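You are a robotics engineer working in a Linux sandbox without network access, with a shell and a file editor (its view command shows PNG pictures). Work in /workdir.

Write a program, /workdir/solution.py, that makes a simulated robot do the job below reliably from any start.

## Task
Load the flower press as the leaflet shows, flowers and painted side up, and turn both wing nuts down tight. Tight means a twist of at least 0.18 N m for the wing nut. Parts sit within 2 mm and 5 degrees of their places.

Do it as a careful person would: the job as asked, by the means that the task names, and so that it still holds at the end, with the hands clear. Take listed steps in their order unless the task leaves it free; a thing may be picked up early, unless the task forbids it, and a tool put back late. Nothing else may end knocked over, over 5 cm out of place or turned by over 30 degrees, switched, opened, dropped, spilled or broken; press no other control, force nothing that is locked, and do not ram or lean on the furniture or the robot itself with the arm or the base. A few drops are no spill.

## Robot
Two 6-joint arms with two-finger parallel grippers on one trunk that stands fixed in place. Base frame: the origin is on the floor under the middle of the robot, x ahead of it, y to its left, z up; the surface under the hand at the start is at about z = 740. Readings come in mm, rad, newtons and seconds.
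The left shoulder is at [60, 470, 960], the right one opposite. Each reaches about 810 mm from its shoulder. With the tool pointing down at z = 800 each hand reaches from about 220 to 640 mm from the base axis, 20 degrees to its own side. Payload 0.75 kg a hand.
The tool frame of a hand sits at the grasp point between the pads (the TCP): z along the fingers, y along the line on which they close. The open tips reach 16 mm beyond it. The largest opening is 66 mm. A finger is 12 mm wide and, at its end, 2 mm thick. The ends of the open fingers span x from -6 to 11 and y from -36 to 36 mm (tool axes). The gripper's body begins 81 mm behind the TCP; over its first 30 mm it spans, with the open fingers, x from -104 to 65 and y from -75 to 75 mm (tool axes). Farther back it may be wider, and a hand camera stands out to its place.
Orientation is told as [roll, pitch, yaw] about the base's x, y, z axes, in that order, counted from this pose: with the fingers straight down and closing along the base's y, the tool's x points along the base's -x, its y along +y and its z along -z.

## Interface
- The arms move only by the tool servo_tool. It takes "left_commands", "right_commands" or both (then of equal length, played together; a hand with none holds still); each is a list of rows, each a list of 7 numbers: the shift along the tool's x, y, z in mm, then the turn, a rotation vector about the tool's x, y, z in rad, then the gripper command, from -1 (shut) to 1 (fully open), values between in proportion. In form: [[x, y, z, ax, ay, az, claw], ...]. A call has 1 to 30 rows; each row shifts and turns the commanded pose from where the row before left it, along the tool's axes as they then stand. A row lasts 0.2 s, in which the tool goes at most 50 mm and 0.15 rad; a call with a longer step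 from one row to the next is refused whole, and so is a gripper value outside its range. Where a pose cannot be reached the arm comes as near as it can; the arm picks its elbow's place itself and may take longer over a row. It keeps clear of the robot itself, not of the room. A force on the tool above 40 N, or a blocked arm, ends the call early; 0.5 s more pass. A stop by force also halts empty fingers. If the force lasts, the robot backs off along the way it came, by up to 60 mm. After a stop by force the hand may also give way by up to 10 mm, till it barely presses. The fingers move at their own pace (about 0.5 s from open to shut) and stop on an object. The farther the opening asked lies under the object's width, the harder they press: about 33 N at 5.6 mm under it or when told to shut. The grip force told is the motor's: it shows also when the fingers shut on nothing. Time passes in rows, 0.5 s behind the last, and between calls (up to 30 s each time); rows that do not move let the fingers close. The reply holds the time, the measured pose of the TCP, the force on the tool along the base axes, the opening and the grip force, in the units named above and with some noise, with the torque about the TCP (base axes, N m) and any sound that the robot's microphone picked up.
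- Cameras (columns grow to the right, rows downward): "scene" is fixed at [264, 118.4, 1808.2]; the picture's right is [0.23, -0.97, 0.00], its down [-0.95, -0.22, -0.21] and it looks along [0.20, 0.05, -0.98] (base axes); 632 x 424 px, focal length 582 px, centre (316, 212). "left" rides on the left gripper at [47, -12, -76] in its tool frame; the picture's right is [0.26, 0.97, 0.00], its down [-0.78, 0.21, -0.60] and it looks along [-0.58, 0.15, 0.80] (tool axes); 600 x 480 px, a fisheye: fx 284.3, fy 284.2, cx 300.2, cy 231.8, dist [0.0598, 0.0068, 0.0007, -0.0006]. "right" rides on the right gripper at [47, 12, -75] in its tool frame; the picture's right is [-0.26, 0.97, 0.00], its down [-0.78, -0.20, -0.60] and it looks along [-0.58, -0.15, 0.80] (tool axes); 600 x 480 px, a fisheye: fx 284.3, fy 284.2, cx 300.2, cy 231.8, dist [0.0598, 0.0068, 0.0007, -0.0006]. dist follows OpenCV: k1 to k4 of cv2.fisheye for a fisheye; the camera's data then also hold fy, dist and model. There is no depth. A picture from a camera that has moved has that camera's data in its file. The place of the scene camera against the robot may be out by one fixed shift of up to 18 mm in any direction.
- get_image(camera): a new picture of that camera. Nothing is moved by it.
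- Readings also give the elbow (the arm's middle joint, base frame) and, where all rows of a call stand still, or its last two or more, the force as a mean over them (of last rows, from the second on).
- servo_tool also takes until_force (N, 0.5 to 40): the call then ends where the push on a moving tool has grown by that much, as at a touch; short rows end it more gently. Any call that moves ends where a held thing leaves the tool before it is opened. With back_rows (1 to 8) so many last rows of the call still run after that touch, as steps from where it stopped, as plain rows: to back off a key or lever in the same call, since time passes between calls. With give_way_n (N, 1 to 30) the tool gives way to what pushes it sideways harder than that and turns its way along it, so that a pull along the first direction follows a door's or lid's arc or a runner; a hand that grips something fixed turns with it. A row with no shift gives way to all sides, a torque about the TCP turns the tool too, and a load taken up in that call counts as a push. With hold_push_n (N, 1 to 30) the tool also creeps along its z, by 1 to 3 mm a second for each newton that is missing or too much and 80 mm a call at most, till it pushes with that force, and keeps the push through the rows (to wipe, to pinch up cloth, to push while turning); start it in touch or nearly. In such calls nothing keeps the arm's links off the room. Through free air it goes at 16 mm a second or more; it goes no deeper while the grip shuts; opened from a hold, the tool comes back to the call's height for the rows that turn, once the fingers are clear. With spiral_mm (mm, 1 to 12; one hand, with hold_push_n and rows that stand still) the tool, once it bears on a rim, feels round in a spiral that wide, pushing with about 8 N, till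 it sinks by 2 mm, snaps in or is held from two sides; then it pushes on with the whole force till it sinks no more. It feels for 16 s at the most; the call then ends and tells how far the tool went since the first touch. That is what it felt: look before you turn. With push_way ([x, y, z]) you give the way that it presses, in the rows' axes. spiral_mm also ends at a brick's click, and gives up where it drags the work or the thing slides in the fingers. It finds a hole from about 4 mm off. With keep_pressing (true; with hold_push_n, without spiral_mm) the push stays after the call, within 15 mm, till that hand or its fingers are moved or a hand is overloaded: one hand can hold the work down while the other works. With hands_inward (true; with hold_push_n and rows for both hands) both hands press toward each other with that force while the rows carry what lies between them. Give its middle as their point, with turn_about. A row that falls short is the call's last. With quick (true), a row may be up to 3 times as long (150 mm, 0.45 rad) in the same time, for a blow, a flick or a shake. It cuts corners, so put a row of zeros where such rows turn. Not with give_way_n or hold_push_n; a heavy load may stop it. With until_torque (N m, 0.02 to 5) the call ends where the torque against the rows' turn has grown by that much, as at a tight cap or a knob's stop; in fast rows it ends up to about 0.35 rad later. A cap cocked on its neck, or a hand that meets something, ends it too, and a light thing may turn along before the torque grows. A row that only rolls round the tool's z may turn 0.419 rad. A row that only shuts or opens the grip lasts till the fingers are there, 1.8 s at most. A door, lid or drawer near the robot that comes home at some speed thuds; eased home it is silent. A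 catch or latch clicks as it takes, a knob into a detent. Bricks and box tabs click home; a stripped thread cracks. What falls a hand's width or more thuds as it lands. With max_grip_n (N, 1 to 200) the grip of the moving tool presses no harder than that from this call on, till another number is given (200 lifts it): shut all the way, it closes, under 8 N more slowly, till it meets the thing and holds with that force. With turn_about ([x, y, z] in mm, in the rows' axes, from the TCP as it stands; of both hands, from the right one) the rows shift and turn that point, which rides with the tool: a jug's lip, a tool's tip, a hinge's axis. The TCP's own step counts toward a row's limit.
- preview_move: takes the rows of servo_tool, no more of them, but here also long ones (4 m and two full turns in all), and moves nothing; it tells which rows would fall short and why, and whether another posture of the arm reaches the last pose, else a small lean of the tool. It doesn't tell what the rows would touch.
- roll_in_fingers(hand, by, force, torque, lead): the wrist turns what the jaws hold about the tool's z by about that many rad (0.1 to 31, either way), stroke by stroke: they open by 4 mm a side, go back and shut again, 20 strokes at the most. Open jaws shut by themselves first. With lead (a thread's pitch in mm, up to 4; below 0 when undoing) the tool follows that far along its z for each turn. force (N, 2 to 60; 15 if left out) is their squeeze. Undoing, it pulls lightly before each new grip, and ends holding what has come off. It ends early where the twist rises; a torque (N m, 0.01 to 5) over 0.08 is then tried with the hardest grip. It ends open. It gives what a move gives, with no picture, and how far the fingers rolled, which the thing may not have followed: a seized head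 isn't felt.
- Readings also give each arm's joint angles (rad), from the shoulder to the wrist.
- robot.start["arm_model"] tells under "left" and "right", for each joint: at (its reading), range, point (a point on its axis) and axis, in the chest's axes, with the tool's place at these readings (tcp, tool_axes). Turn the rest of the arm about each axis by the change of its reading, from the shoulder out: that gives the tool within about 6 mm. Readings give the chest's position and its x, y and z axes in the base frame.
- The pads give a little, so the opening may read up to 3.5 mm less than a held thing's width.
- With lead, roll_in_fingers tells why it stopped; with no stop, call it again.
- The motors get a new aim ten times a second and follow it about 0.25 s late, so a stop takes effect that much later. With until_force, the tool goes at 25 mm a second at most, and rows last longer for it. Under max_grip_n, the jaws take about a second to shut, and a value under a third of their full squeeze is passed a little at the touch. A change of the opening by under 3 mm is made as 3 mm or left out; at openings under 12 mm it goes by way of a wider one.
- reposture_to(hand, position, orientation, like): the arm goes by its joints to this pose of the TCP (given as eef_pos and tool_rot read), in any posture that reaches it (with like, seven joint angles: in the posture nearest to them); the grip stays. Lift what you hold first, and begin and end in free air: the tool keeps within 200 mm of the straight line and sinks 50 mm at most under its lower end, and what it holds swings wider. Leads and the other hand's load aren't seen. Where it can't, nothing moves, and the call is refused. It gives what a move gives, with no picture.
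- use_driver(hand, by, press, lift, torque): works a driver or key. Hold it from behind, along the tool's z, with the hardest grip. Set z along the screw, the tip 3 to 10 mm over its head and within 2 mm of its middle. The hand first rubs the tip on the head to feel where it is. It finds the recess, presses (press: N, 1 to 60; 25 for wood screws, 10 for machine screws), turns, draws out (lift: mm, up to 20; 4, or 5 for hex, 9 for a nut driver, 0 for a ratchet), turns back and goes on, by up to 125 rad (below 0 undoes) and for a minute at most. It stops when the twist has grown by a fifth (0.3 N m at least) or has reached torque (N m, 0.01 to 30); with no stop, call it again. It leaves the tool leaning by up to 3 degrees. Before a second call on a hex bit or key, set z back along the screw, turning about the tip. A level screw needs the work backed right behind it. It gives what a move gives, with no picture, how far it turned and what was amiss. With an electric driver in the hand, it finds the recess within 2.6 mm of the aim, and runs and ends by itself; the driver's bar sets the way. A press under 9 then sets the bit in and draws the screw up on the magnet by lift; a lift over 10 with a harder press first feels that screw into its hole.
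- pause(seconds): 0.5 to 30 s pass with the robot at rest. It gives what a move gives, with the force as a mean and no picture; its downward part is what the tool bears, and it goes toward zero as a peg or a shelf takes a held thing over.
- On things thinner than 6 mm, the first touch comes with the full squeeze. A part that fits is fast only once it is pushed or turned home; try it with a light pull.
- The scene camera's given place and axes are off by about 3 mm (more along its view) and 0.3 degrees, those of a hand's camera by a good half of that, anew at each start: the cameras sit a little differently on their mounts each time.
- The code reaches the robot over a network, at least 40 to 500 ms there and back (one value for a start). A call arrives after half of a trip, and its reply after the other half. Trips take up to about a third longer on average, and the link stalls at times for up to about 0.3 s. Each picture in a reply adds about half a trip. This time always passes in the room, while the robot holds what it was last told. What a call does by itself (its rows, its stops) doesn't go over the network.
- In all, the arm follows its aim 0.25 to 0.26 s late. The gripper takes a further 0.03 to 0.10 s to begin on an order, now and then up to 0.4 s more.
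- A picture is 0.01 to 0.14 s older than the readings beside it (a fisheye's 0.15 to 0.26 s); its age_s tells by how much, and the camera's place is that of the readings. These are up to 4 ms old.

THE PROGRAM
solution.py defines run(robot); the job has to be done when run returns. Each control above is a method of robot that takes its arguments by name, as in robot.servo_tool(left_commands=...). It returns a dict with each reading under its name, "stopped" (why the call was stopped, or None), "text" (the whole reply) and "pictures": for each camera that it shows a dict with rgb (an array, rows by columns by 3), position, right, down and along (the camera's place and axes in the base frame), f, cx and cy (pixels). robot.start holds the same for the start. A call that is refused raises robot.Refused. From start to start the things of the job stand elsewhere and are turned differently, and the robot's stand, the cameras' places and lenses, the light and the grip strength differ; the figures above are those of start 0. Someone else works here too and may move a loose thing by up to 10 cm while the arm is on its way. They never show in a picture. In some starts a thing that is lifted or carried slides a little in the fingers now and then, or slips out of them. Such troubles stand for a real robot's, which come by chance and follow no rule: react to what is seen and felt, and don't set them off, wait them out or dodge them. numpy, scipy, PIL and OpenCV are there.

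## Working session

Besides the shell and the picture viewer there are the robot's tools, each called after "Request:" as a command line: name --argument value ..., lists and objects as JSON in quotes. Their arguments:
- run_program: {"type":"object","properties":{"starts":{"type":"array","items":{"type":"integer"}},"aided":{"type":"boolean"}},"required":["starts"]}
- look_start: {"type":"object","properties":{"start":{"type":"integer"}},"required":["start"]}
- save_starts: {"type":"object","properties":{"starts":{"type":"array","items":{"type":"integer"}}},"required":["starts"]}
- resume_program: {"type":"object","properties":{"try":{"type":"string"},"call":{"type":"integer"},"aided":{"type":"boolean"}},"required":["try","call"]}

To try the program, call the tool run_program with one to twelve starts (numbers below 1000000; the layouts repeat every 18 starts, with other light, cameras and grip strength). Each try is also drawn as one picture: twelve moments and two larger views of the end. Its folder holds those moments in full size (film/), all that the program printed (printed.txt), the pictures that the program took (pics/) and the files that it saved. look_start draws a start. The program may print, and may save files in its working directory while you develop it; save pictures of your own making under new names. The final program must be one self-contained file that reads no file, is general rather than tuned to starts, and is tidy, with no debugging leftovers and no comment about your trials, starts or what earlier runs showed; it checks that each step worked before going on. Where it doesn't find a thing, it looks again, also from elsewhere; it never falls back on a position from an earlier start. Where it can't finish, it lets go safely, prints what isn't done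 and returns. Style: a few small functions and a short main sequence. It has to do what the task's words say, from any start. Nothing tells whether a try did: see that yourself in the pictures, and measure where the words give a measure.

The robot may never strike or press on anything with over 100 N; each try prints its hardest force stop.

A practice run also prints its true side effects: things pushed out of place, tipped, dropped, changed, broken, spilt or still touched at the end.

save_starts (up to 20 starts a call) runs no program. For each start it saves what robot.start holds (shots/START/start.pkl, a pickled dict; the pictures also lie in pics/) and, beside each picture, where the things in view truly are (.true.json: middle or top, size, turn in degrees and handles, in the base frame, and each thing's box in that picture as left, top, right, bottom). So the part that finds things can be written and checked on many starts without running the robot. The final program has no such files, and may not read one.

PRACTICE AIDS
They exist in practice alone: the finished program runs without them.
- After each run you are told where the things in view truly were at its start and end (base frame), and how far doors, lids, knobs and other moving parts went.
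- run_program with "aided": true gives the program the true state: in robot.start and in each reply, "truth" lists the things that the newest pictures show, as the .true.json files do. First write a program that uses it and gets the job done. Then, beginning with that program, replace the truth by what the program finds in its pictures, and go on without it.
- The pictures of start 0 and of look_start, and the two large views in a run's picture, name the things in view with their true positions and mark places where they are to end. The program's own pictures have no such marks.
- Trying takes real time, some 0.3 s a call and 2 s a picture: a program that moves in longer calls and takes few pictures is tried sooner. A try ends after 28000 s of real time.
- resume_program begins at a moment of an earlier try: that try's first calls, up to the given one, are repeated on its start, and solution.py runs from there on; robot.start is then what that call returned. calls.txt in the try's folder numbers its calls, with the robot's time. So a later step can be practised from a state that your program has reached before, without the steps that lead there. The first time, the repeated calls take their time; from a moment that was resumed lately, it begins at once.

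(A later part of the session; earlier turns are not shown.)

```bash
cd /workdir && cat src/h_skills.py src/i_steps.py src/j_main.py
```

```text
# ---------------------------------------------------------------- handling things

DIP = np.eye(6)[1]


def refit(view, thing):
    """Measures a thing anew, near where it is thought to lie."""
    if thing.kind in THICKNESS:
        pose, _, matched = seek(view, [thing.pose], thing.outline, (10, 10, 3, .04, .04, .1), 8, radii=(10, 6, 3, 2, 2))
    else:
        rolls = (0, -.34, .34) if thing.kind == "nut" else (0,)
        pose, _, matched = seek(view, [thing.pose @ turn("z", roll) for roll in rolls], thing.outline, (3, 3, .5, .02, .02, .1), 6)
    note("refit", thing.kind, untwist(inv(thing.pose) @ pose) * (1, 1, 1, 1e3, 1e3, 1e3), round(matched, 2))
    record("fit", thing.stack or thing.kind, pose)
    if matched < (.32 if thing.kind in STANCES else FAIR[thing.kind]):
        raise Trouble(f"the {thing.kind} is not where it was")
    thing.pose = unrolled(pose) if thing.kind == "nut" else pose


def in_hand(arm):
    """Measures how the load sits in the fingers, in which it may have tipped; tells whether it was seen well."""
    view, load, pinch = arm.look(), arm.load, arm.pose() @ shift(*PINCH)
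    tilts = np.arange(-4, 5) * (.15 if load.kind == "nut" else .03) if load.kind != "washer" else (0,)
    guesses = [pinch @ turn("y", tilt) @ shift(*-PINCH) @ arm.held @ turn("z", roll)
               for tilt in tilts for roll in ((0, -.3, .3) if load.kind == "nut" else (0,))]
    if load.kind in THICKNESS:
        pose, _, matched = seek(view, guesses, load.outline, (2, 2, 2, .15, .15, .05), 5, pinch, radii=(8, 5, 3, 2, 2))
    else:
        pose, _, matched = seek(view, guesses, load.outline, (2, 1, .4, .02, .1, .02), 4, pinch)
        record("fit", load.kind, pose)
        pose = pose @ turn("z", -heading(inv(arm.pose() @ arm.held) @ pose))
    note("in hand", load.kind, untwist(inv(pinch) @ pose @ inv(arm.held) @ shift(*PINCH)) * (1, 1, 1, 1e3, 1e3, 1e3), round(matched, 2), arm.read("width"), (inv(arm.pose()) @ pose)[:3, 3])
    load.kind in THICKNESS and record("fit", load.kind, pose)
    if not arm.holds() or load.kind in THICKNESS and matched < FAIR[load.kind]:
        raise Trouble(f"the {load.kind} is not in the fingers")
    if matched > FAIR[load.kind]:
        arm.held = inv(arm.pose()) @ pose
    return matched > FAIR[load.kind]


def take(job, arm, thing, grasp):
    """Shuts the fingers on a thing, measuring it on the way; for a low thing their tips rest on its ground."""
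    job.use(arm).grip(grasp.opening)
    travel(arm, aloft(arm, thing.pose @ grasp.pose @ shift(z=-55), 0))
    for back, within in ((18, 3), (0, 1.2)):
        refit(arm.look(), thing)
        if arm.settle(thing.pose @ grasp.pose @ shift(z=-back), within, straight=True, pace=.4):
            raise Trouble(f"the hand was stopped on its way to the {thing.kind}")
    if thing.kind in STANCES and place(thing.pose @ grasp.pose, grasp.fingers)[:, 2].min() < thing.ground + 3:
        arm.move(shift(z=-3) @ thing.pose @ grasp.pose, straight=True, pace=.1, touching=True)
    arm.held = inv(arm.pose()) @ thing.pose
    note("at grasp", untwist(inv(thing.pose @ grasp.pose) @ arm.pose()) * (1, 1, 1, 1e3, 1e3, 1e3))
    arm.grip(0, FORCE[thing.kind])
    arm.grasp = grasp
    if not grasp.fits(arm.read("width")):
        note("width", arm.read("width"))
        raise Trouble(f"the fingers missed the {thing.kind}")


def pick(job, arm, thing, grasp):
    take(job, arm, thing, grasp)
    arm.load = thing
    if rise(arm, arm.pose()[2, 3] + 30):
        raise Trouble(f"the {thing.kind} did not come up")
    in_hand(arm)


def release(arm):
    """Opens the fingers and draws them back."""
    arm.grip(arm.grasp.opening)
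    arm.load = None
    arm.move(aloft(arm, arm.pose() @ shift(z=-50), 0), straight=True, pace=.5)


def set_down(arm, goal):
    thing = arm.load
    travel(arm, shift(z=25) @ goal @ inv(arm.held))
    in_hand(arm)
    arm.settle(shift(z=5) @ goal @ inv(arm.held), 2, straight=True, pace=.4)
    arm.move(shift(z=-.5) @ goal @ inv(arm.held), straight=True, pace=.15, touching=True)
    note("set down", untwist(inv(goal) @ arm.pose() @ arm.held) * (1, 1, 1, 1e3, 1e3, 1e3))
    release(arm)
    thing.pose = goal


def carry(job, arm, thing, grasp, goal):
    """Moves a thing to another place on the table."""
    pick(job, arm, thing, grasp)
    job.table.bare |= job.table.heights([], [thing]) <= TABLE
    set_down(arm, goal)
    thing.ground = TABLE


def move_nut(job, arm, nut, grasp, goal):
    carry(job, arm, nut, grasp, goal)
    job.things.remove(nut)
    found = find_small(job, arm, nut.spot(), ["nut"])
    job.things.append(nut)
    if not found:
        raise Trouble("the wing nut is not where it was put")
    nut.pose = found.pose


def measure_bolts(job, view, bolts):
    """The pose of the press, measured finely by some of its bolts; a washer around one guides the search."""
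    pose, outline = measure_press(job, view), bolts_outline(job.stack(), bolts)
    rough = pose
    if bolts[0] in job.washers:
        below = shift(-bolts[0], 0, -STACK - 2)
        washer, matched = washer_on(view, pose @ inv(below))
        pose = fit(view, washer @ below, outline, (.25, .25, .01, 1e-4, 1e-4, 1e-4), (2, 2, 2))[0]
    else:
        pair = len(bolts) == 2
        for span, yaws in ((8, np.arange(-3, 4) * .006), (1.5, (-.004, 0, .004))):
            guesses = [pose @ turn("z", yaw) for yaw in yaws] if pair else [pose]
            pose, _, matched = seek(view, guesses, outline, (.5, .5, .1, .001, .001, .008 if pair else .001), span, judge=outer_edge, tries=1)
    note("bolts", untwist(inv(rough) @ pose) * (1, 1, 1, 1e3, 1e3, 1e3), round(matched, 2))
    record("fit", job.stack(), pose)
    if matched < .3:
        raise Trouble("the bolts do not show as they should")
    job.press.pose = standing(pose)
    return pose


def line_up(arm, goal, holes):
    """Stops just above a pose, such that a dip of the shoulder alone takes the holes to their places."""
    targets = place(goal, holes)

    def miss(q):
        a, b = (place(arm.tool(q + dip * DIP), holes) for dip in (0, .01))
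        return (a + (b - a) * (targets - a)[:, 2:] / (b - a)[:, 2:] - targets)[:, :2].ravel()

    arm.settle(arm.tool(arm.solve(goal) - .01 * DIP), 1.5, pace=.3)
    for attempt in range(20):
        q = arm.joints()
        error = miss(q)
        if abs(error).max() < .25 + .025 * attempt:
            break
        slopes = np.stack([miss(q + 1e-4 * e) - error for e in np.eye(6)[3:]], 1) / 1e-4
        q[3:] -= np.linalg.lstsq(slopes, error, rcond=.05)[0]
        arm.move(arm.tool(q))
    note("lined up", attempt, error, (place(arm.pose(), holes) - targets)[:, 2])


def thread_on(arm, goal, holes):
    """Lowers the load's holes over the bolts' tips, which they meet at goal; tells whether they went on."""
    line_up(arm, goal @ inv(arm.held), place(arm.held, holes))
    q, level, pinched = arm.joints(), arm.solve(goal @ inv(arm.held))[1], place(inv(arm.held), PINCH)
    for dip in (.015, .026, .036):
        q[1] = level + dip
        arm.move(arm.tool(q), pace=.04, touching=True)
        in_hand(arm)
        sunk = (place(goal, holes) - place(arm.pose() @ arm.held, holes))[:, 2]
        note("SUNK", arm.load.kind, sunk, dip, arm.read("contact_force"))
        if sunk.min() > {"nut": 1, "washer": 3.5}.get(arm.load.kind, 2.5):
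            return True
        if arm.load.kind in THICKNESS and norm(place(inv(arm.held), PINCH) - pinched) > 2.5:
            break
    return False


def fit_on(job, arm, thing, grasp, goal, bolts):
    """Fetches a part and threads it on bolts. The hand measures them from where it brings the part; first, if that hides them."""
    depth = THICKNESS.get(thing.kind, 2 * (thing.kind == "washer"))
    on_tips = inv(job.press.pose) @ goal
    on_tips[2, 3] = BOLT_LENGTH - .5 + depth
    if thing.kind in THICKNESS:
        job.use(arm).grip(66)
        travel(arm, shift(z=6) @ job.press.pose @ on_tips @ grasp.pose)
        goal = measure_bolts(job, arm.look(), bolts) @ on_tips
        pick(job, arm, thing, grasp)
    else:
        pick(job, arm, thing, grasp)
        travel(arm, aloft(arm, job.press.pose @ on_tips @ inv(arm.held) @ shift(z=-45), 0))
        goal = measure_bolts(job, arm.look(), bolts) @ on_tips
    travel(arm, shift(z=12) @ goal @ inv(arm.held))
    if not in_hand(arm) or not thread_on(arm, goal, [(bolt - np.mean(bolts), 0, -depth) for bolt in bolts]):
        raise Trouble(f"the {thing.kind} did not go onto the press")


def slide_down(job, arm, top):
    """Lowers the load along the bolts until its top is at a height above the base, and lets it go."""
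    depth = (arm.pose() @ arm.held)[2, 3] - RESTING["base"] - top
    arm.move(shift(z=-depth) @ arm.pose(), straight=True, pace=.2, touching=True)
    if arm.load.kind in THICKNESS and arm.holds():
        in_hand(arm)
    job.things.remove(arm.load)
    release(arm)


def tamp(arm, over):
    """Pushes a washer that hangs on its bolt down with the fingertips; over is a pose of the hand with the bolt between them."""
    goal = shift(z=RESTING["base"] + STACK + 6 - place(over, PINCH)[2]) @ over
    arm.grip(11)
    arm.settle(shift(z=22) @ goal, straight=True, pace=.4)
    arm.move(goal, straight=True, pace=.15, touching=True)
    release(arm)


def steady(job, arm):
    """Holds the painted board by its end."""
    look_at_press(job, arm)
    goal = must(end_hold(arm, job.press.pose), "hold of the press")
    arm.grip(66)
    travel(arm, goal @ shift(z=-25))
    if arm.settle(goal, 1.5, straight=True, pace=.4) or abs(arm.grip(0) - 54) > 3:
        raise Trouble("the fingers missed the board")
    arm.send([arm.aim + .015 * DIP] * 2)


def stroke(arm, step):
    """Pushes the wings round with the fingers' edges. Tells how far the nut turned against a load, and whether it then stood fast:
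    the twist rose well beyond that at which it still turned, or so high that a finger slipped."""
    arm.grip(18)
    aim, careful, limit, torque, strained, fast = arm.aim + .008 * DIP, 0, TIGHT, 0, 0, False
    while not fast and arm.aim[5] < (2.5 if careful > 0 else 2.1):
        angle, borne = arm.joints()[5], torque
        stopped = arm.roll(aim, arm.aim[5] + .02 if careful > 0 else min(arm.aim[5] + 15 * step, 2.2), step, until_torque=.17)
        turned, torque = arm.joints()[5] - angle, arm.read("torque")[2]
        (stopped or torque > .25) and status(arm, "roll")
        careful = 6 if stopped or torque > .3 else careful - 1
        strained += turned * (min(borne, torque) > .3)
        if turned > .016:
            limit = np.clip(torque + .3, TIGHT, TIGHT + .2)
        fast = torque >= limit or not stopped and turned > .045 and borne > max(.48, torque + .2)
    arm.roll(aim, arm.joints()[5] - .3, .1)
    arm.grip(48)
    arm.roll(aim - .008 * DIP, -1.7, .4)
    return strained, fast


# ---------------------------------------------------------------- the steps of the job

def stand_nuts(job):
    """Stands the wing nuts that can be reached on their hubs, out of the press's way; a far one is first drawn nearer."""
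    for nut in [nut for nut in job.all("nut") for _ in range(4)]:
        if nut.pose[2, 2] < .7 or Thing("base", job.site).covers(nut.pose[:3, 3], 15):
            chosen = (plan(job, [nut], lambda nut: nut_places(job, nut, True, job.arms))
                      or plan(job, [nut], lambda nut: nut_places(job, nut, False, job.arms)))
            if chosen:
                move_nut(job, *chosen)


def clear_site(job):
    """Chooses where the press is to be loaded, and gets the wing nuts ready beside it."""
    job.site = must(next(iter(work_places(job, [*job.all("nut"), job.press])), None), "the base to a bare place")[1]
    stand_nuts(job)


def bring_base(job):
    """Carries the base by a bolt, in two goes if need be, to where both hands reach it well, and calibrates both arms on it."""
    base, places = job.press, work_places(job, [job.press])
    for _ in range(2):
        goals = [(cost + (1 - flip * pose[:3, 0] @ base.pose[:3, 0]) / 2, pose @ turn("z", np.arccos(flip)))
                 for cost, pose in places for flip in (1, -1)]
        arm, _, grasp, goal = must(plan(job, [base], lambda base: goals), "the base")
        carry(job, arm, base, grasp, goal)
        measure_press(job, look_at(job, arm, goal[:3, 3], 130))
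        job.site = standing(goal)
        if any(np.allclose(pose, job.site) for cost, pose in places if cost < places[0][0] + .6):
            break
    for arm in sorted(job.arms, key=lambda other: other is not arm):
        arm.sightings = [sighting for sighting in arm.sightings if sighting[0] != "base"]
        study(arm, look_at(job, arm, base.pose[:3, 3], 130))
    calibrate(job.arms)


def slide_back(job):
    """Slides the press back to its place, if it has been dragged or moved to where a hand cannot work on it."""
    if norm((job.press.pose - job.site)[:2, 3]) > 25 or len(job.nuts) == 2 and not workable(job, shift(-1) @ job.press.pose):
        arm, press, grasp, goal = must(plan(job, [job.press], lambda press: [(0, job.site)]), "the press")
        take(job, arm, press, grasp)
        arm.settle(goal @ inv(arm.held), 2, straight=True, pace=.3)
        press.pose = standing(arm.pose() @ arm.held)
        release(arm)
        look_at_press(job, arm)


def add_layer(job, kind):
    top = job.stack() + THICKNESS[kind] + (2 if kind == "board" else 5)
    goals = [(0, job.press.pose @ flat(0, 0, top, flip)) for flip in (0, np.pi)]
    arm, *chosen = must(plan(job, job.all(kind), lambda plate: goals), f"the {kind}")
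    fit_on(job, arm, *chosen, BOLTS)
    slide_down(job, arm, top)
    job.layers.append(kind)
    job.press.stack = job.stack()
    measure_press(job, arm.look())


def add_washer(job, bolt):
    goals = [(0, job.press.pose @ flat(bolt, 0, STACK + 7, yaw)) for yaw in np.radians(np.arange(0, 360, 15))]
    arm, *chosen = must(plan(job, job.all("washer"), lambda washer: goals), "a washer")
    fit_on(job, arm, *chosen, [bolt])
    over = arm.pose()
    slide_down(job, arm, STACK + 4)
    for least in (.7, .65, .5):
        view = arm.look()
        if washer_on(view, seat(job, view, bolt))[1] > least:
            return job.washers.add(bolt)
        tamp(arm, over)
    raise Trouble("the washer does not lie around its bolt")


def nut_to_bolt(job, bolt):
    """A plan to bring a standing wing nut to a bolt with the hand upright."""
    holds = [Grasp((PINCH[0] * side, 0, 12), 33, 0, 90 + 90 * side) for side in (1, -1)]
    goals = [(0, job.press.pose @ flat(bolt, 0, BOLT_LENGTH, yaw)) for yaw in np.radians(np.arange(0, 360, 30))]
    return plan(job, [nut for nut in job.all("nut") if nut.pose[2, 2] > .7], lambda nut: goals, lambda nut: holds)


def start_nut(job, bolt):
    """Sets a wing nut on a bolt and turns it on, held by its wings' tips and pressed down."""
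    stand_nuts(job)
    if not nut_to_bolt(job, bolt):
        move_nut(job, *must(plan(job, job.all("nut"), lambda nut: nut_places(job, nut, True, sides(job, bolt)[:1])), "a wing nut"))
    arm, nut, grasp, goal = must(nut_to_bolt(job, bolt), "a wing nut")
    fit_on(job, arm, nut, grasp, goal @ turn("z", arm.solve(goal @ grasp.pose)[5] + 2.4), [bolt])
    q = arm.joints()
    arm.roll(q + sag(q) + .025 * DIP, 2.5, .1)
    status(arm, "started")
    arm.send([arm.joints() + sag(arm.joints())] * 2)
    note("FOOT", (inv(job.press.pose) @ arm.pose() @ arm.held)[:3, 3], truth(arm))
    job.things.remove(nut)
    job.nuts.add(bolt)
    job.strokes[bolt] = 0
    release(arm)
    view = arm.look()
    if nut_on(view, seat(job, view, bolt))[1] < SHOWN:
        raise Trouble("the wing nut is not on its bolt")
    note("truth", truth(arm))
    look_at_press(job, arm)


def straddle(job, arm, bolt, nut):
    """Finds a wing nut near where it was and sets the open fingers on both sides of its hub; gives its pose."""
    view, height = arm.look(), max(STROKES - job.strokes[bolt], 0) / 2
    sights = (nut_on(view, shift(*nut[:2, 3], RESTING["base"] + STACK + 1), [z], 8) for z in (height, 0))
    nut = next((pose for pose, shown in sights if shown > SHOWN), None)
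    note("truth", truth(arm))
    if nut is None:
        raise Trouble("the wing nut does not show on its bolt")
    across = (hand(*nut[:2, 3], RESTING["base"] + STACK + 21 + max(height, 3), heading(nut) + quarter) for quarter in (-np.pi / 2, np.pi / 2))
    if arm.settle(min(across, key=lambda pose: abs(arm.solve(pose)[5] + 1.1)), 1.5, straight=True, pace=.6):
        raise Trouble("the hand was stopped on its way to the wing nut")
    return nut


def tighten(job, bolt):
    """Turns a wing nut down until it has stood fast twice, while the other hand keeps the press from turning along.

    A nut that went on turning against a load is only snug, as the stack is still giving way: it gets a second go after the other.
    """
    arm, other = sides(job, bolt)
    steady(job, other)
    job.busy = [arm, other]
    over = place(job.press.pose, (bolt, 0, STACK + 52))
    arm.grip(48)
    travel(arm, hand(*over, bearing(arm, over) + 1.7))
    nut, again, strained, stops = seat(job, arm.look(), bolt), bolt in job.snug, 0, 0
    for _ in range(STROKES + 8):
        nut = straddle(job, arm, bolt, nut)
        job.strokes[bolt] += 1
        down = job.strokes[bolt] > STROKES - 3
        turned, fast = stroke(arm, .04 if down else .14)
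        strained, stops = strained + turned, stops + fast
        note("STROKE", job.strokes[bolt], round(turned, 2), fast)
        if fast and down:
            job.snug.add(bolt)
            if stops >= 2:
                if again or strained < .6 and not job.mishaps:
                    job.tight.add(bolt)
                note("TIGHT" if bolt in job.tight else "SNUG", "after", job.strokes[bolt])
                let_go(job)
                return look_at_press(job, arm)
        elif fast and stops >= 2:
            raise Trouble("the wing nut stuck before it was down")
    if bolt in job.snug:
        raise Trouble("the wing nut does not stay tight")
    take_nut_off(job, arm, bolt)


def take_nut_off(job, arm, bolt):
    """Puts a wing nut that turns without taking the thread back on the table."""
    let_go(job)
    view = arm.look()
    job.things.append(Thing("nut", nut_on(view, seat(job, view, bolt))[0], ground=RESTING["base"] + STACK))
    job.nuts.remove(bolt)
    stand_nuts(job)


def let_go(job):
    """Puts back what a hand still holds, and lifts the hands clear."""
    for arm in job.busy:
        with suppress(Trouble):
            if arm.holds():
                set_down(arm, arm.load.pose)
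        arm.grip(66 if arm.load else min(arm.read("width") + 12, 66))
        arm.load = None
        rise(arm)


def steps_left(job):
    """The leaflet's steps that are still to do, in their order: words, function and argument."""
    return ([(f"lay on the {kind}", add_layer, kind) for kind in LAYERS[len(job.layers):]]
            + [(words, step, bolt) for words, step, done in (("put on a washer", add_washer, job.washers),
                                                             ("start a wing nut", start_nut, job.nuts),
                                                             ("turn a wing nut down", tighten, job.snug),
                                                             ("tighten a wing nut", tighten, job.tight))
               for bolt in BOLTS if bolt not in done])


def next_step(job):
    for _, step, argument in steps_left(job)[:1]:
        note("STEP", step.__name__, argument, "t", job.rig.reply["time"], "call", job.rig.calls)
        slide_back(job)
        step(job, argument)


def attempt(job, step):
    """Does a step; where it goes wrong, frees the hands, looks over the table anew and tries again."""
    for job.mishaps in range(8):
        step is next_step or note("STEP", step.__name__, "- t", job.rig.reply["time"], "call", job.rig.calls)
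        save(job)
        try:
            if job.mishaps and step is not survey:
                take_stock(job)
            step(job)
            return True
        except (Trouble, job.rig.robot.Refused, ValueError, cv2.error) as why:
            note(__import__("traceback").format_exc()) if not isinstance(why, Trouble) else 0
            note("TROUBLE", why)
            print(f"Trouble: {why}.")
            let_go(job)
    return False


def main(robot):
    job = Job(robot)
    if all(attempt(job, step) for step in (survey, clear_site, bring_base)):
        for _ in range(24):
            if not steps_left(job) or not attempt(job, next_step):
                break
    job.use(None)
    left = [words for words, _, _ in steps_left(job)]
    note("END", job.rig.reply["time"], left)
    print("Not done: " + "; ".join(left) + "." if left else "The press is loaded and both wing nuts are tight.")
```

```bash
cd /workdir && cat src/f_survey.py src/g_plan.py exp/dbg.py
```

```text
# ---------------------------------------------------------------- the survey

def hand(x, y, z, yaw=0., tilt=0.):
    """Tool pose; yaw is where its camera looks, and a negative tilt points the fingers that way too."""
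    return flat(x, y, z, yaw) @ DOWN @ turn("y", tilt)


def bearing(arm, point):
    return np.arctan2(*(point[:2] - SHOULDER[arm.side][:2])[::-1])


class Job:
    """Both arms, and what is known of the table."""

    def __init__(self, robot):
        self.rig = Rig(robot)
        self.arms = [Arm(self.rig, "left"), Arm(self.rig, "right")]
        self.things, self.busy, self.table = [], list(self.arms), Table()
        self.site, self.layers, self.strokes = None, [], Counter()
        self.washers, self.nuts, self.snug, self.tight = set(), set(), set(), set()
        self.mishaps, self.dice = 0, np.random.default_rng(0)

    def use(self, arm):
        """Parks the other arm at its side of the table."""
        for other in self.busy:
            if other is not arm:
                rise(other, 880)
                other.move(hand(330, 470 * other.sign, 980))
        self.busy = [arm]
        return arm

    def missing(self):
        """The kinds of the things that should lie on the table and are not listed."""
        kinds = ["base", *LAYERS[len(self.layers):], *["washer"] * (2 - len(self.washers)), *["nut"] * (2 - len(self.nuts))]
        return Counter(kinds) - Counter(thing.kind for thing in self.things)

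    @property
    def press(self):
        return must(next(iter(self.all("base")), None), "the base")

    def stack(self):
        return sum(THICKNESS[kind] for kind in self.layers)

    def all(self, *kinds):
        return [thing for thing in self.things if thing.kind in kinds]


def aloft(arm, pose, height=CLEAR):
    """A pose raised to a height, and drawn toward the shoulder as far as that takes."""
    inward = flat(0, 0, 0, bearing(arm, pose[:3, 3]))[:3, 0] * -1
    for back in range(0, 200, 5):
        raised = shift(*back * inward + (0, 0, max(height - pose[2, 3], 0))) @ pose
        if arm.solve(raised)[2] > BEND + .25:
            break
    return raised


def rise(arm, height=CLEAR):
    if arm.pose()[2, 3] < height - 8:
        return arm.move(aloft(arm, arm.pose(), height), straight=True, pace=.6)


def travel(arm, goal, height=CLEAR):
    """Goes to a pose over the top of all that is on the table."""
    stopped = rise(arm, height) or arm.move(aloft(arm, goal, height))
    if stopped or goal[2, 3] < height and arm.move(goal, straight=True, pace=.6) not in (None, "out of reach"):
        raise Trouble("the arm was stopped on its way")


SWEEPS = ([(420, y, -90, tilt) for y, tilt in ((120, -20), (110, 0), (210, 0), (330, 0), (460, 0), (590, 0), (700, 0))],
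          [(x, y, 0, 0) for x, y in ((270, 560), (400, 560), (540, 500), (520, 260), (400, 140), (270, 120))],
          [(x, y, -70, tilt) for x, y, tilt in ((330, 60, -10), (330, 200, 0), (520, 180, -15), (560, 280, 0), (560, 400, 0), (500, 530, 0), (400, 660, 0))])


def sweep(job, arm, number):
    """Yields views of the arm's half of the table; each number gives other ones."""
    job.use(arm).grip(10)
    for x, y, yaw, tilt in SWEEPS[number]:
        travel(arm, hand(x, y * arm.sign, 1020, np.radians(yaw) * arm.sign, np.radians(tilt)))
        yield arm.look()


def circle(job, arm, point):
    """Yields near views of a point, with the hand turned and tilted in many ways."""
    job.use(arm)
    for yaw, tilt, distance in ((-1.5, 0, 110), (-.8, -.4, 130), (0, -.1, 110), (.8, .3, 140), (1.5, -.3, 110), (2.4, .5, 90)):
        for back in np.linspace(0, .5, 11):
            aim = point + back * (SHOULDER[arm.side] - point) * (1, 1, 0)
            M = hand(*aim, bearing(arm, point) + arm.sign * yaw, tilt) @ shift(z=-distance)
            if arm.reaches(M):
                arm.move(M)
                yield arm.look()
                break


def look_at(job, arm, point, distance=90):
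    """A view of a point from above, from as near as the arm gets, and from another side after each mishap."""
    poses = (hand(*point, bearing(arm, point) + yaw, tilt) @ shift(15, 0, -distance - back) for back in (0, 50, 100, 150)
             for tilt in (0, -.3, -.6, -.8) for yaw in np.roll((0, .6, -.6, 1.2, -1.2), job.mishaps))
    travel(job.use(arm), next((pose for pose in poses if arm.reaches(pose)), arm.pose()), TABLE + 130)
    return arm.look()


def look_again(arm):
    """A view of the same point with the camera on another side of the hand."""
    poses = (arm.pose() @ shift(-15) @ turn("z", roll) @ shift(15) for roll in (2.2, -2.2, 1.6, -1.6, 1, -1))
    arm.move(next(filter(arm.reaches, poses), arm.pose()))
    return arm.look()


def find_small(job, arm, point, kinds):
    """A wing nut or a washer, not listed and not on a bolt, about a point 10 mm above its ground; None if there is none."""
    job.use(arm).grip(66)
    view = look_at(job, arm, point)
    guesses = [guess for _, spot in metal_spots(view, point[2] - 10) for kind in kinds
               if norm(spot - point) < 40 and not any(thing.covers(spot) for thing in job.all(*STANCES))
               for guess in small_guesses(view, spot, kind)
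               if all(norm((guess.spot() - place(press.pose, (bolt, 0, 0)))[:2]) > 7 for press in job.all("base") for bolt in BOLTS)]
    thing = confirm_small(look_again(arm), guesses) if guesses else None
    note("small", np.array(point), sorted((round(float(g.matched), 2) for g in guesses), reverse=True)[:3], thing and (thing.kind, thing.pose[:3, 3], thing.pose[2, 2].round(2)))
    thing and record("fit", thing.kind, thing.pose)
    return thing


def look_for_small(job, views, likely):
    """Goes near some likely places and then the patches of metal on the table until all washers and wing nuts are listed."""
    spots = sorted((spot for view in views for spot in metal_spots(view)), key=lambda spot: max(spot[1][0] - 600, 0) - spot[0])
    visited = []
    for spot in likely + [spot for _, spot in spots]:
        kinds = [kind for kind in STANCES if kind in job.missing()]
        if (kinds and len(visited) < 16 and all(norm(spot - other) > 20 for other in visited)
                and not any(thing.covers(spot, 3) for thing in job.things if spot[2] < TABLE + 20)):
            visited.append(spot)
            job.things += filter(None, [find_small(job, job.arms[int(spot[1] < 0)], spot, kinds)])


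def measure_press(job, view):
    """Measures the press by its outline; it may have turned about the part of it that is under the hand."""
    press = job.press
    near = shift(np.clip(place(inv(press.pose), view.pose[:3, 3])[0], *BOLTS))
    guesses = [press.pose @ near @ turn("z", yaw) @ inv(near) for yaw in (0, -.02, .02, -.05, .05, -.1, .1, -.15, .15, -.2, .2)]
    pose, _, matched = seek(view, guesses, press.outline, (5, 5, .3 if press.stack else 1.5, .003, .003, .05), 9, radii=(5, 3, 2, 2))
    note("press", untwist(inv(press.pose) @ pose) * (1, 1, 1, 1e3, 1e3, 1e3), round(matched, 2))
    record("fit", job.stack(), pose)
    if matched < .42:
        raise Trouble("the press is not where it was")
    press.pose = standing(pose)
    return pose


def look_at_press(job, arm):
    return measure_press(job, look_at(job, arm, job.press.pose[:3, 3] + (0, 0, job.stack())))


def seat(job, view, bolt):
    """Where the top of a washer around a bolt would be, as a view shows the press."""
    return measure_press(job, view) @ shift(bolt, 0, STACK + 2)


def sides(job, bolt):
    """The arm on a bolt's side, and the other one."""
    return job.arms[::np.sign(bolt)]


def review_bolts(job):
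    """Corrects the lists of the washers and wing nuts that are on the bolts; gives places on the board where more may lie."""
    for bolt in set(BOLTS) - job.snug:
        arm = job.use(sides(job, bolt)[0])
        arm.grip(66)
        view = look_at(job, arm, place(job.press.pose, (bolt, 0, STACK)), 70)
        top = seat(job, view, bolt)
        job.nuts.discard(bolt)
        if nut_on(view, top)[1] > SHOWN:
            job.nuts.add(bolt)
            job.washers.add(bolt)
        elif (shown := washer_on(view, top)[1]) > .5:
            job.washers.add(bolt)
        elif shown < .35 and not job.strokes[bolt]:
            job.washers.discard(bolt)
    return list(place(job.press.pose, [(x, 0, STACK + 10) for x in (-60, 60, 0)]))


def list_plates(job, plates):
    """Lists the press and the best matched of some plates, each once, as far as their kinds are missing."""
    for plate in sorted(plates, key=lambda plate: (plate.kind != "base", -plate.matched)):
        if (plate.kind in job.missing() and plate.pose[0, 3] < 775
                and all(norm((plate.pose - other.pose)[:2, 3]) > 25 for other in job.all(plate.kind, "base"))):
            job.things.append(plate)


def take_stock(job, fresh=()):
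    """Lists the things on the table and maps it, looking from more places while some are missing."""
    known = [thing.spot() for thing in job.all(*STANCES)]
    views, plates, job.things = [], [], []
    for number in range(len(SWEEPS)):
        if number or not fresh:
            fresh = [view for arm in job.arms for view in sweep(job, arm, number)]
        views += fresh
        for view in fresh:
            plates += find_press(view, job.stack()) + [plate for plate in find_plates(view) if plate.kind != "base"]
        job.things = job.all(*STANCES)
        list_plates(job, plates)
        look_for_small(job, views, known + (review_bolts(job) if job.stack() == STACK and job.all("base") else []))
        note("groups", dict(job.missing()), [(t.kind, round(float(t.matched), 2), *t.pose[:3, 3].round().tolist()) for t in job.things])
        if not job.missing():
            break
    job.table = Table(views)


def study(arm, view):
    """Keeps a view's plates for calibrate, and gives them."""
    plates = [plate for plate in find_plates(view) if plate.kind in RESTING]
    for plate in plates:
        arm.remember(view, plate)
    return plates


def survey(job):
    """Calibrates both arms on the plates and lists the things on the table."""
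    views, plates = [], []
    for arm in job.arms:
        for view in sweep(job, arm, 0):
            views.append((arm, view))
            plates += study(arm, view)
        near = [plate.pose[:3, 3] for plate in plates if plate.kind != "base" and (plate.pose[1, 3] - 80) * arm.sign > 0]
        if not near:
            raise Trouble(f"the {arm.side} hand's camera shows no plate")
        for view in circle(job, arm, np.mean(near, 0)):
            study(arm, view)
        calibrate([arm])
    middle = min(plates, key=lambda plate: abs(plate.pose[1, 3]) + plate.pose[0, 3]).pose[:3, 3]
    for arm in job.arms[::-1]:
        views.append((arm, look_at(job, arm, middle, 140)))
        study(*views[-1])
    calibrate(job.arms)
    take_stock(job, [arm.posed(view) for arm, view in views])


# ---------------------------------------------------------------- planning

class Table:
    """A map of where the table is bare."""

    def __init__(self, views=()):
        self.points = grid(400, 800, CELL) + (550, 0, TABLE + 5)
        self.bare = self.points[..., 0] < 230
        for view in views:
            tint, _, seen = view.colours(np.eye(4), self.points)
            near = norm(self.points - view.pose[:3, 3], axis=2) < 2 * (view.pose[2, 3] - TABLE)
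            self.bare |= seen & near & (norm(tint, axis=2) < .17)

    def cells(self, points):
        return (points[..., :2] - self.points[0, 0, :2]) / CELL

    def heights(self, things, gone=()):
        """Height of the top of whatever stands on each cell."""
        heights = np.where(self.bare, TABLE, TABLE + 19).astype(np.float32)
        for thing in [*gone, *(thing for thing in things if thing not in gone)]:
            corners = place(thing.pose, BOUNDS[thing.kind])
            outline = cv2.convexHull(np.round(self.cells(corners)).astype(np.int32))
            cv2.fillConvexPoly(heights, outline, TABLE if thing in gone else corners[:, 2].max())
        return heights

    def under(self, heights, points):
        return sample(heights, self.cells(points)[None])[0]


def block(half_x, half_y, low, high):
    return np.array([(*corner, z) for corner in box(half_x, half_y) for z in (low, high)])


BOUNDS = {kind: block(87, 29, -thickness, 0) for kind, thickness in THICKNESS.items()}
BOUNDS.update(base=block(89, 31, -14, BOLT_LENGTH), washer=block(9, 9, -2, 0), nut=block(9, 19, -2, 19))
BODY = np.array([(x, y, z) for xs, half, z in (((-22, 0, 22), 78, -70), ((40, 58), 22, -68), ((66,), 22, -80), ((-104, -90, -75, -60), 35, -86))
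                 for x in xs for y in np.linspace(-half, half, half // 7 + 1)])


def fingers(opening):
    return np.array([(x, side * (opening / 2 + y), z) for z, (left, right), thick in
                     ((16, (-2.5, 7.5), 2), (8, (-5, 10), 5), (0, (-8, 12), 7), (-20, (-16, 16), 14), (-55, (-32, 32), 24))
                     for x in np.linspace(left, right, 3) for y in (0, thick) for side in (1, -1)])


class Grasp:
    """A way to hold a thing: the tool's pose in the thing's frame, the width held, and how little it is liked."""

    def __init__(self, point, width, cost, yaw=0, tilt=0, lean=0):
        yaw, tilt, lean = np.radians([yaw, tilt, lean])
        self.pose = flat(*point, yaw) @ DOWN @ turn("y", tilt) @ turn("x", lean) @ shift(*-PINCH)
        self.width, self.opening, self.cost = width, min(width + 12, 66), cost
        self.fingers = fingers(self.opening)

    def fits(self, width):
        return -4 < width - self.width < 2


def grasps(thing):
    if thing.kind == "base" and thing.stack < STACK:
        return [Grasp((bolt, 0, max(thing.stack + 13, 30)), 6, (tilt / 25) ** 2, yaw, -tilt)
                for bolt in BOLTS for yaw in range(0, 360, 15) for tilt in (0, 15, 30, 42, 52)]
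    if thing.kind == "washer":
        scope = 90 if thing.pose[2, 3] < thing.ground + 3.5 else 30
        return [Grasp((0, 0, 0), 18, (tilt / 15) ** 2 + 3 * abs(yaw) / scope, flip + yaw, -tilt)
                for flip in (0, 180) for yaw in range(-scope, scope + 1, 15) for tilt in (0, 10, 20, 30, 40, -20, -40)]
    if thing.kind == "nut":
        return ([Grasp((0, 0, 12), 33, 0, flip, tilt) for flip in (0, 180) for tilt in range(-160, 161, 5)]
                + [Grasp((0, 0, 6), 11, 4, yaw, 0, lean) for lean in (90, -90) for yaw in range(0, 360, 5)])
    z = thing.stack - min(THICKNESS[thing.kind] / 2, 4)
    return [Grasp((-end * x, 0, z), 54, cost + (tilt / 15) ** 2 + abs(lean) / 2, 90 - 90 * end, -tilt, lean)
            for x, cost in ((28, 0), (14, .5), (60, 1)) for end in (1, -1) for tilt in (0, 10, 20, 28, 36, 44) for lean in (0, 8, -8)]


def strain(job, arm, pose, grasp, heights):
    """How awkward a pose of the hand is; infinite where it is out of reach or its body meets something."""
    body, tips = place(pose, BODY), place(pose, grasp.fingers)
    if tips[:, 2].min() < TABLE or np.any(body[:, 2] < np.maximum(job.table.under(heights, body) + 6, TABLE + 13)) or not arm.reaches(pose):
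        return np.inf
    q, tops = arm.solve(pose), np.minimum(job.table.under(heights, tips), RESTING["base"] + max(job.stack(), 6))
    return .03 * np.maximum(tops - tips[:, 2], 0).sum() + max(abs(q[5]) - 2, 0) * 3 + max(BEND + .8 - q[2], 0) * 2 + 1 - abs(pose[2, 2])


def swings_clear(arm, thing, grasp, goal):
    """Whether a load stays off the robot's body and above the things on the table on its way to a goal."""
    start, end = (arm.solve(aloft(arm, pose @ grasp.pose)) for pose in (thing.pose, goal))
    way = np.vstack([place(arm.tool(q) @ inv(grasp.pose), BOUNDS[thing.kind]) for q in np.linspace(start, end, 9)])
    return way[:, 0].min() > TRUNK and way[:, 2].min() > TABLE + 45


def plan(job, things, goals, choices=grasps):
    """The best arm, thing, grasp and goal; goals gives pairs of a cost and a pose for a thing. Mishaps vary the choice."""
    best, least = None, np.inf
    for thing in things:
        heights, picks = job.table.heights(job.things, [thing]), []
        for grasp in choices(thing):
            lift = max(thing.ground + 1.5 - place(thing.pose @ grasp.pose, grasp.fingers)[:, 2].min(), 0)
            grasp.pose = inv(thing.pose) @ shift(z=lift) @ thing.pose @ grasp.pose
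            cost = grasp.cost + .2 * lift - 5 * (thing.ground > TABLE + 20) + job.mishaps * job.dice.random() / 2
            picks += [(cost + strain(job, arm, thing.pose @ grasp.pose, grasp, heights), arm, grasp) for arm in job.arms if lift < 7]
        ends = sorted(goals(thing), key=lambda end: end[0])
        for cost, arm, grasp in sorted(picks, key=lambda pick: pick[0]):
            for extra, goal in ends:
                if cost + extra >= least - .05:
                    break
                total = cost + extra + strain(job, arm, goal @ grasp.pose, grasp, heights)
                if total < least and swings_clear(arm, thing, grasp, goal):
                    best, least = (arm, thing, grasp, goal), total
    note("plan", best and (best[0].side, best[1].kind, best[1].pose[:3, 3].round(), best[2].cost, round(least, 1), best[3][:3, 3].round()))
    return best


def room(job, gone, more=()):
    """A function that tells how far points of the table are from anything that stands on it."""
    bare = job.table.heights([*job.things, *more], gone) <= TABLE
    distance = cv2.distanceTransform(cv2.medianBlur(bare.astype(np.uint8), 3), cv2.DIST_L2, 5) * CELL
    return lambda points: job.table.under(distance, np.array(points))


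def end_hold(arm, press):
    """A pose in which an arm holds the loaded press by the end on its side, leaning outward; None if there is none."""
    end = np.sign(press[1, 0]) * arm.sign
    poses = (press @ Grasp((75 * end, 0, STACK - 3), 54, 0, 90 + 90 * end, -tilt).pose for tilt in (45, 49, 42))
    return next((pose for pose in poses if arm.reaches(pose)), None)


def workable(job, press):
    """Whether each arm reaches the bolt on its side and can hold its end of the press."""
    bolts = place(press, [(bolt, 0, 0) for bolt in BOLTS])
    return all(norm((bolts - SHOULDER[arm.side])[:, :2], axis=1).min() < 565 and end_hold(arm, press) is not None for arm in job.arms)


def work_places(job, gone):
    """Poses for the base with their costs, the best of each turn: on bare table, near both arms and with room to drift."""
    distance, places = room(job, gone), []
    for yaw in (0, -.1, .1, -.2, .2, -.3, .3, -.4, .4):
        options = []
        for x, y in product(range(257, 400, 4), range(-90, 91, 15)):
            pose = flat(x, y, RESTING["base"], np.pi / 2 + yaw)
            gap = distance(place(pose, grid(85, 27, 9).reshape(-1, 3))).min()
            if gap > 4 and workable(job, shift(-2) @ pose):
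                far = np.array([norm((place(pose, (bolt, 0, 0)) - shoulder)[:2]) for bolt in BOLTS for shoulder in SHOULDER.values()])
                tight = sum(not workable(job, shift(-drift) @ pose) for drift in (6, 10, 14))
                options.append((max(35 - gap, 0) / 8 + 10 / gap + np.maximum(far - 590, 0).sum() / 20 + tight / 2
                                + abs(x - 277) / 100 + abs(y) / 100 + 2 * abs(yaw), pose))
        places += sorted(options, key=lambda option: option[0])[:2]
    return sorted(places, key=lambda option: option[0])


def nut_places(job, nut, upright, arms):
    """Poses on bare table, out of the press's way and near one of some arms, in which a nut may be put down."""
    distance = room(job, [nut], [Thing("base", job.site)])
    spots = grid(90, 345, 15).reshape(-1, 3) + (370, 0, TABLE)
    far = np.min([norm((spots - SHOULDER[arm.side])[:, :2], axis=1) for arm in arms], 0)
    costs = np.maximum(90 - distance(spots), 0) / 15 + norm(spots - nut.pose[:3, 3], axis=1) / 400 + np.maximum(far - 480, 0) / 40
    chosen = []
    for i in np.argsort(costs):
        if len(chosen) < 8 and far[i] < 575 and distance(spots[i:i + 1]) > 30 and all(norm(spots[i] - spots[j]) > 70 for j in chosen):
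            chosen.append(i)
    if upright:
        stances = [(lean ** 2 * 12, shift(z=7 * abs(np.sin(lean))) @ turn("y", lean)) for lean in (0, -.2, .2, -.4, .4, -.55, .55)]
    else:
        stances = [(0, shift(-9, 0, 7) @ turn("y", np.pi / 2))]
    return [(costs[i] + cost, flat(*spots[i], yaw) @ stance) for i in chosen for yaw in np.radians(np.arange(0, 360, 45)) for cost, stance in stances]


import pickle
def record(*a):
    if a[0] == "pic": a = a[:3] + ({**a[3], "rgb": cv2.imencode(".png", a[3]["rgb"])[1]},) + a[4:]
    with open("log.pks", "ab") as f: pickle.dump(a, f)
def note(*a):
    record("note", " ".join(map(str, a)))
    with open("notes.txt", "a") as f: print(*a, file=f)
def save(job):
    state = dict(things=[(t.kind, t.pose, None, 0, 0, t.ground) for t in job.things], tight=set(job.tight), snug=set(job.snug), nuts=set(job.nuts), washers=set(job.washers), strokes=dict(job.strokes), bare=job.table.bare, layers=list(job.layers),
                 site=getattr(job, "site", None), busy=[a.side for a in job.busy], arms=[(a.errors, a.aim, a.claw, a.sightings) for a in job.arms])
    pickle.dump(state, open(f"state_{job.arms[0].rig.calls}.pkl", "wb"))
def restore(job, path):
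    state = pickle.load(open(path, "rb"))
    job.things = [Thing(*t) for t in state["things"]]
    job.washers, job.strokes = set(state["washers"]), Counter(state["strokes"])
    job.nuts, job.snug = set(state.get("nuts", state["strokes"])), set(state.get("snug", state["tight"]))
    job.table.bare, job.layers, job.site = state["bare"], state["layers"], state["site"]
    job.tight = set(state["tight"])
    for t in job.all("base"): t.stack, t.pose = job.stack(), standing(t.pose)
    job.busy = [a for a in job.arms if a.side in state["busy"]]
    for a, (errors, aim, claw, sightings) in zip(job.arms, state["arms"]):
        a.adjust(errors); a.aim, a.claw, a.sightings = aim, claw, sightings
class Counting:
    def __init__(self, robot, rig): self.robot, self.rig, self.start = robot, rig, robot.start
    def __getattr__(self, name):
        if name == "Refused": return self.robot.Refused
        def call(**arguments):
            self.rig.calls += 1
            reply = getattr(self.robot, name)(**arguments)
            if name == "get_image": record("truth", reply.get("truth"), self.rig.calls, reply.get("time"))
            return reply
        return call
_init = Rig.__init__
def _counting(self, robot): self.calls = 0; _init(self, Counting(robot, self))
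Rig.__init__ = _counting
np.set_printoptions(precision=2, suppress=True, linewidth=200)
def run(robot):
    import traceback
    try: body(robot)
    except Exception: note(traceback.format_exc()); print("EXCEPTION, see notes")
def status(arm, tag):
    r = arm.rig.reply
    lag = (arm.aim - arm.joints() - sag(arm.joints())) * 1e3
    note("  ", tag, "t", r["time"], "lag", lag[[1, 5]].round(), "q5", arm.joints()[5].round(2), "Tz", arm.read("torque")[2], "w", arm.read("width"), arm.read("grip_force"),
         (r["stopped"] or "")[:70], [t for t in r["text"].split("\n") if not t.startswith(("time", "left", "right", "chest", "stopped"))] or "")
def truth(arm):
    return [(t["centre"], t["yaw"]) for t in arm.rig.reply.get("truth", []) if "nut" in t["name"] and t["centre"][2] > 780 or "base" in t["name"]]
```

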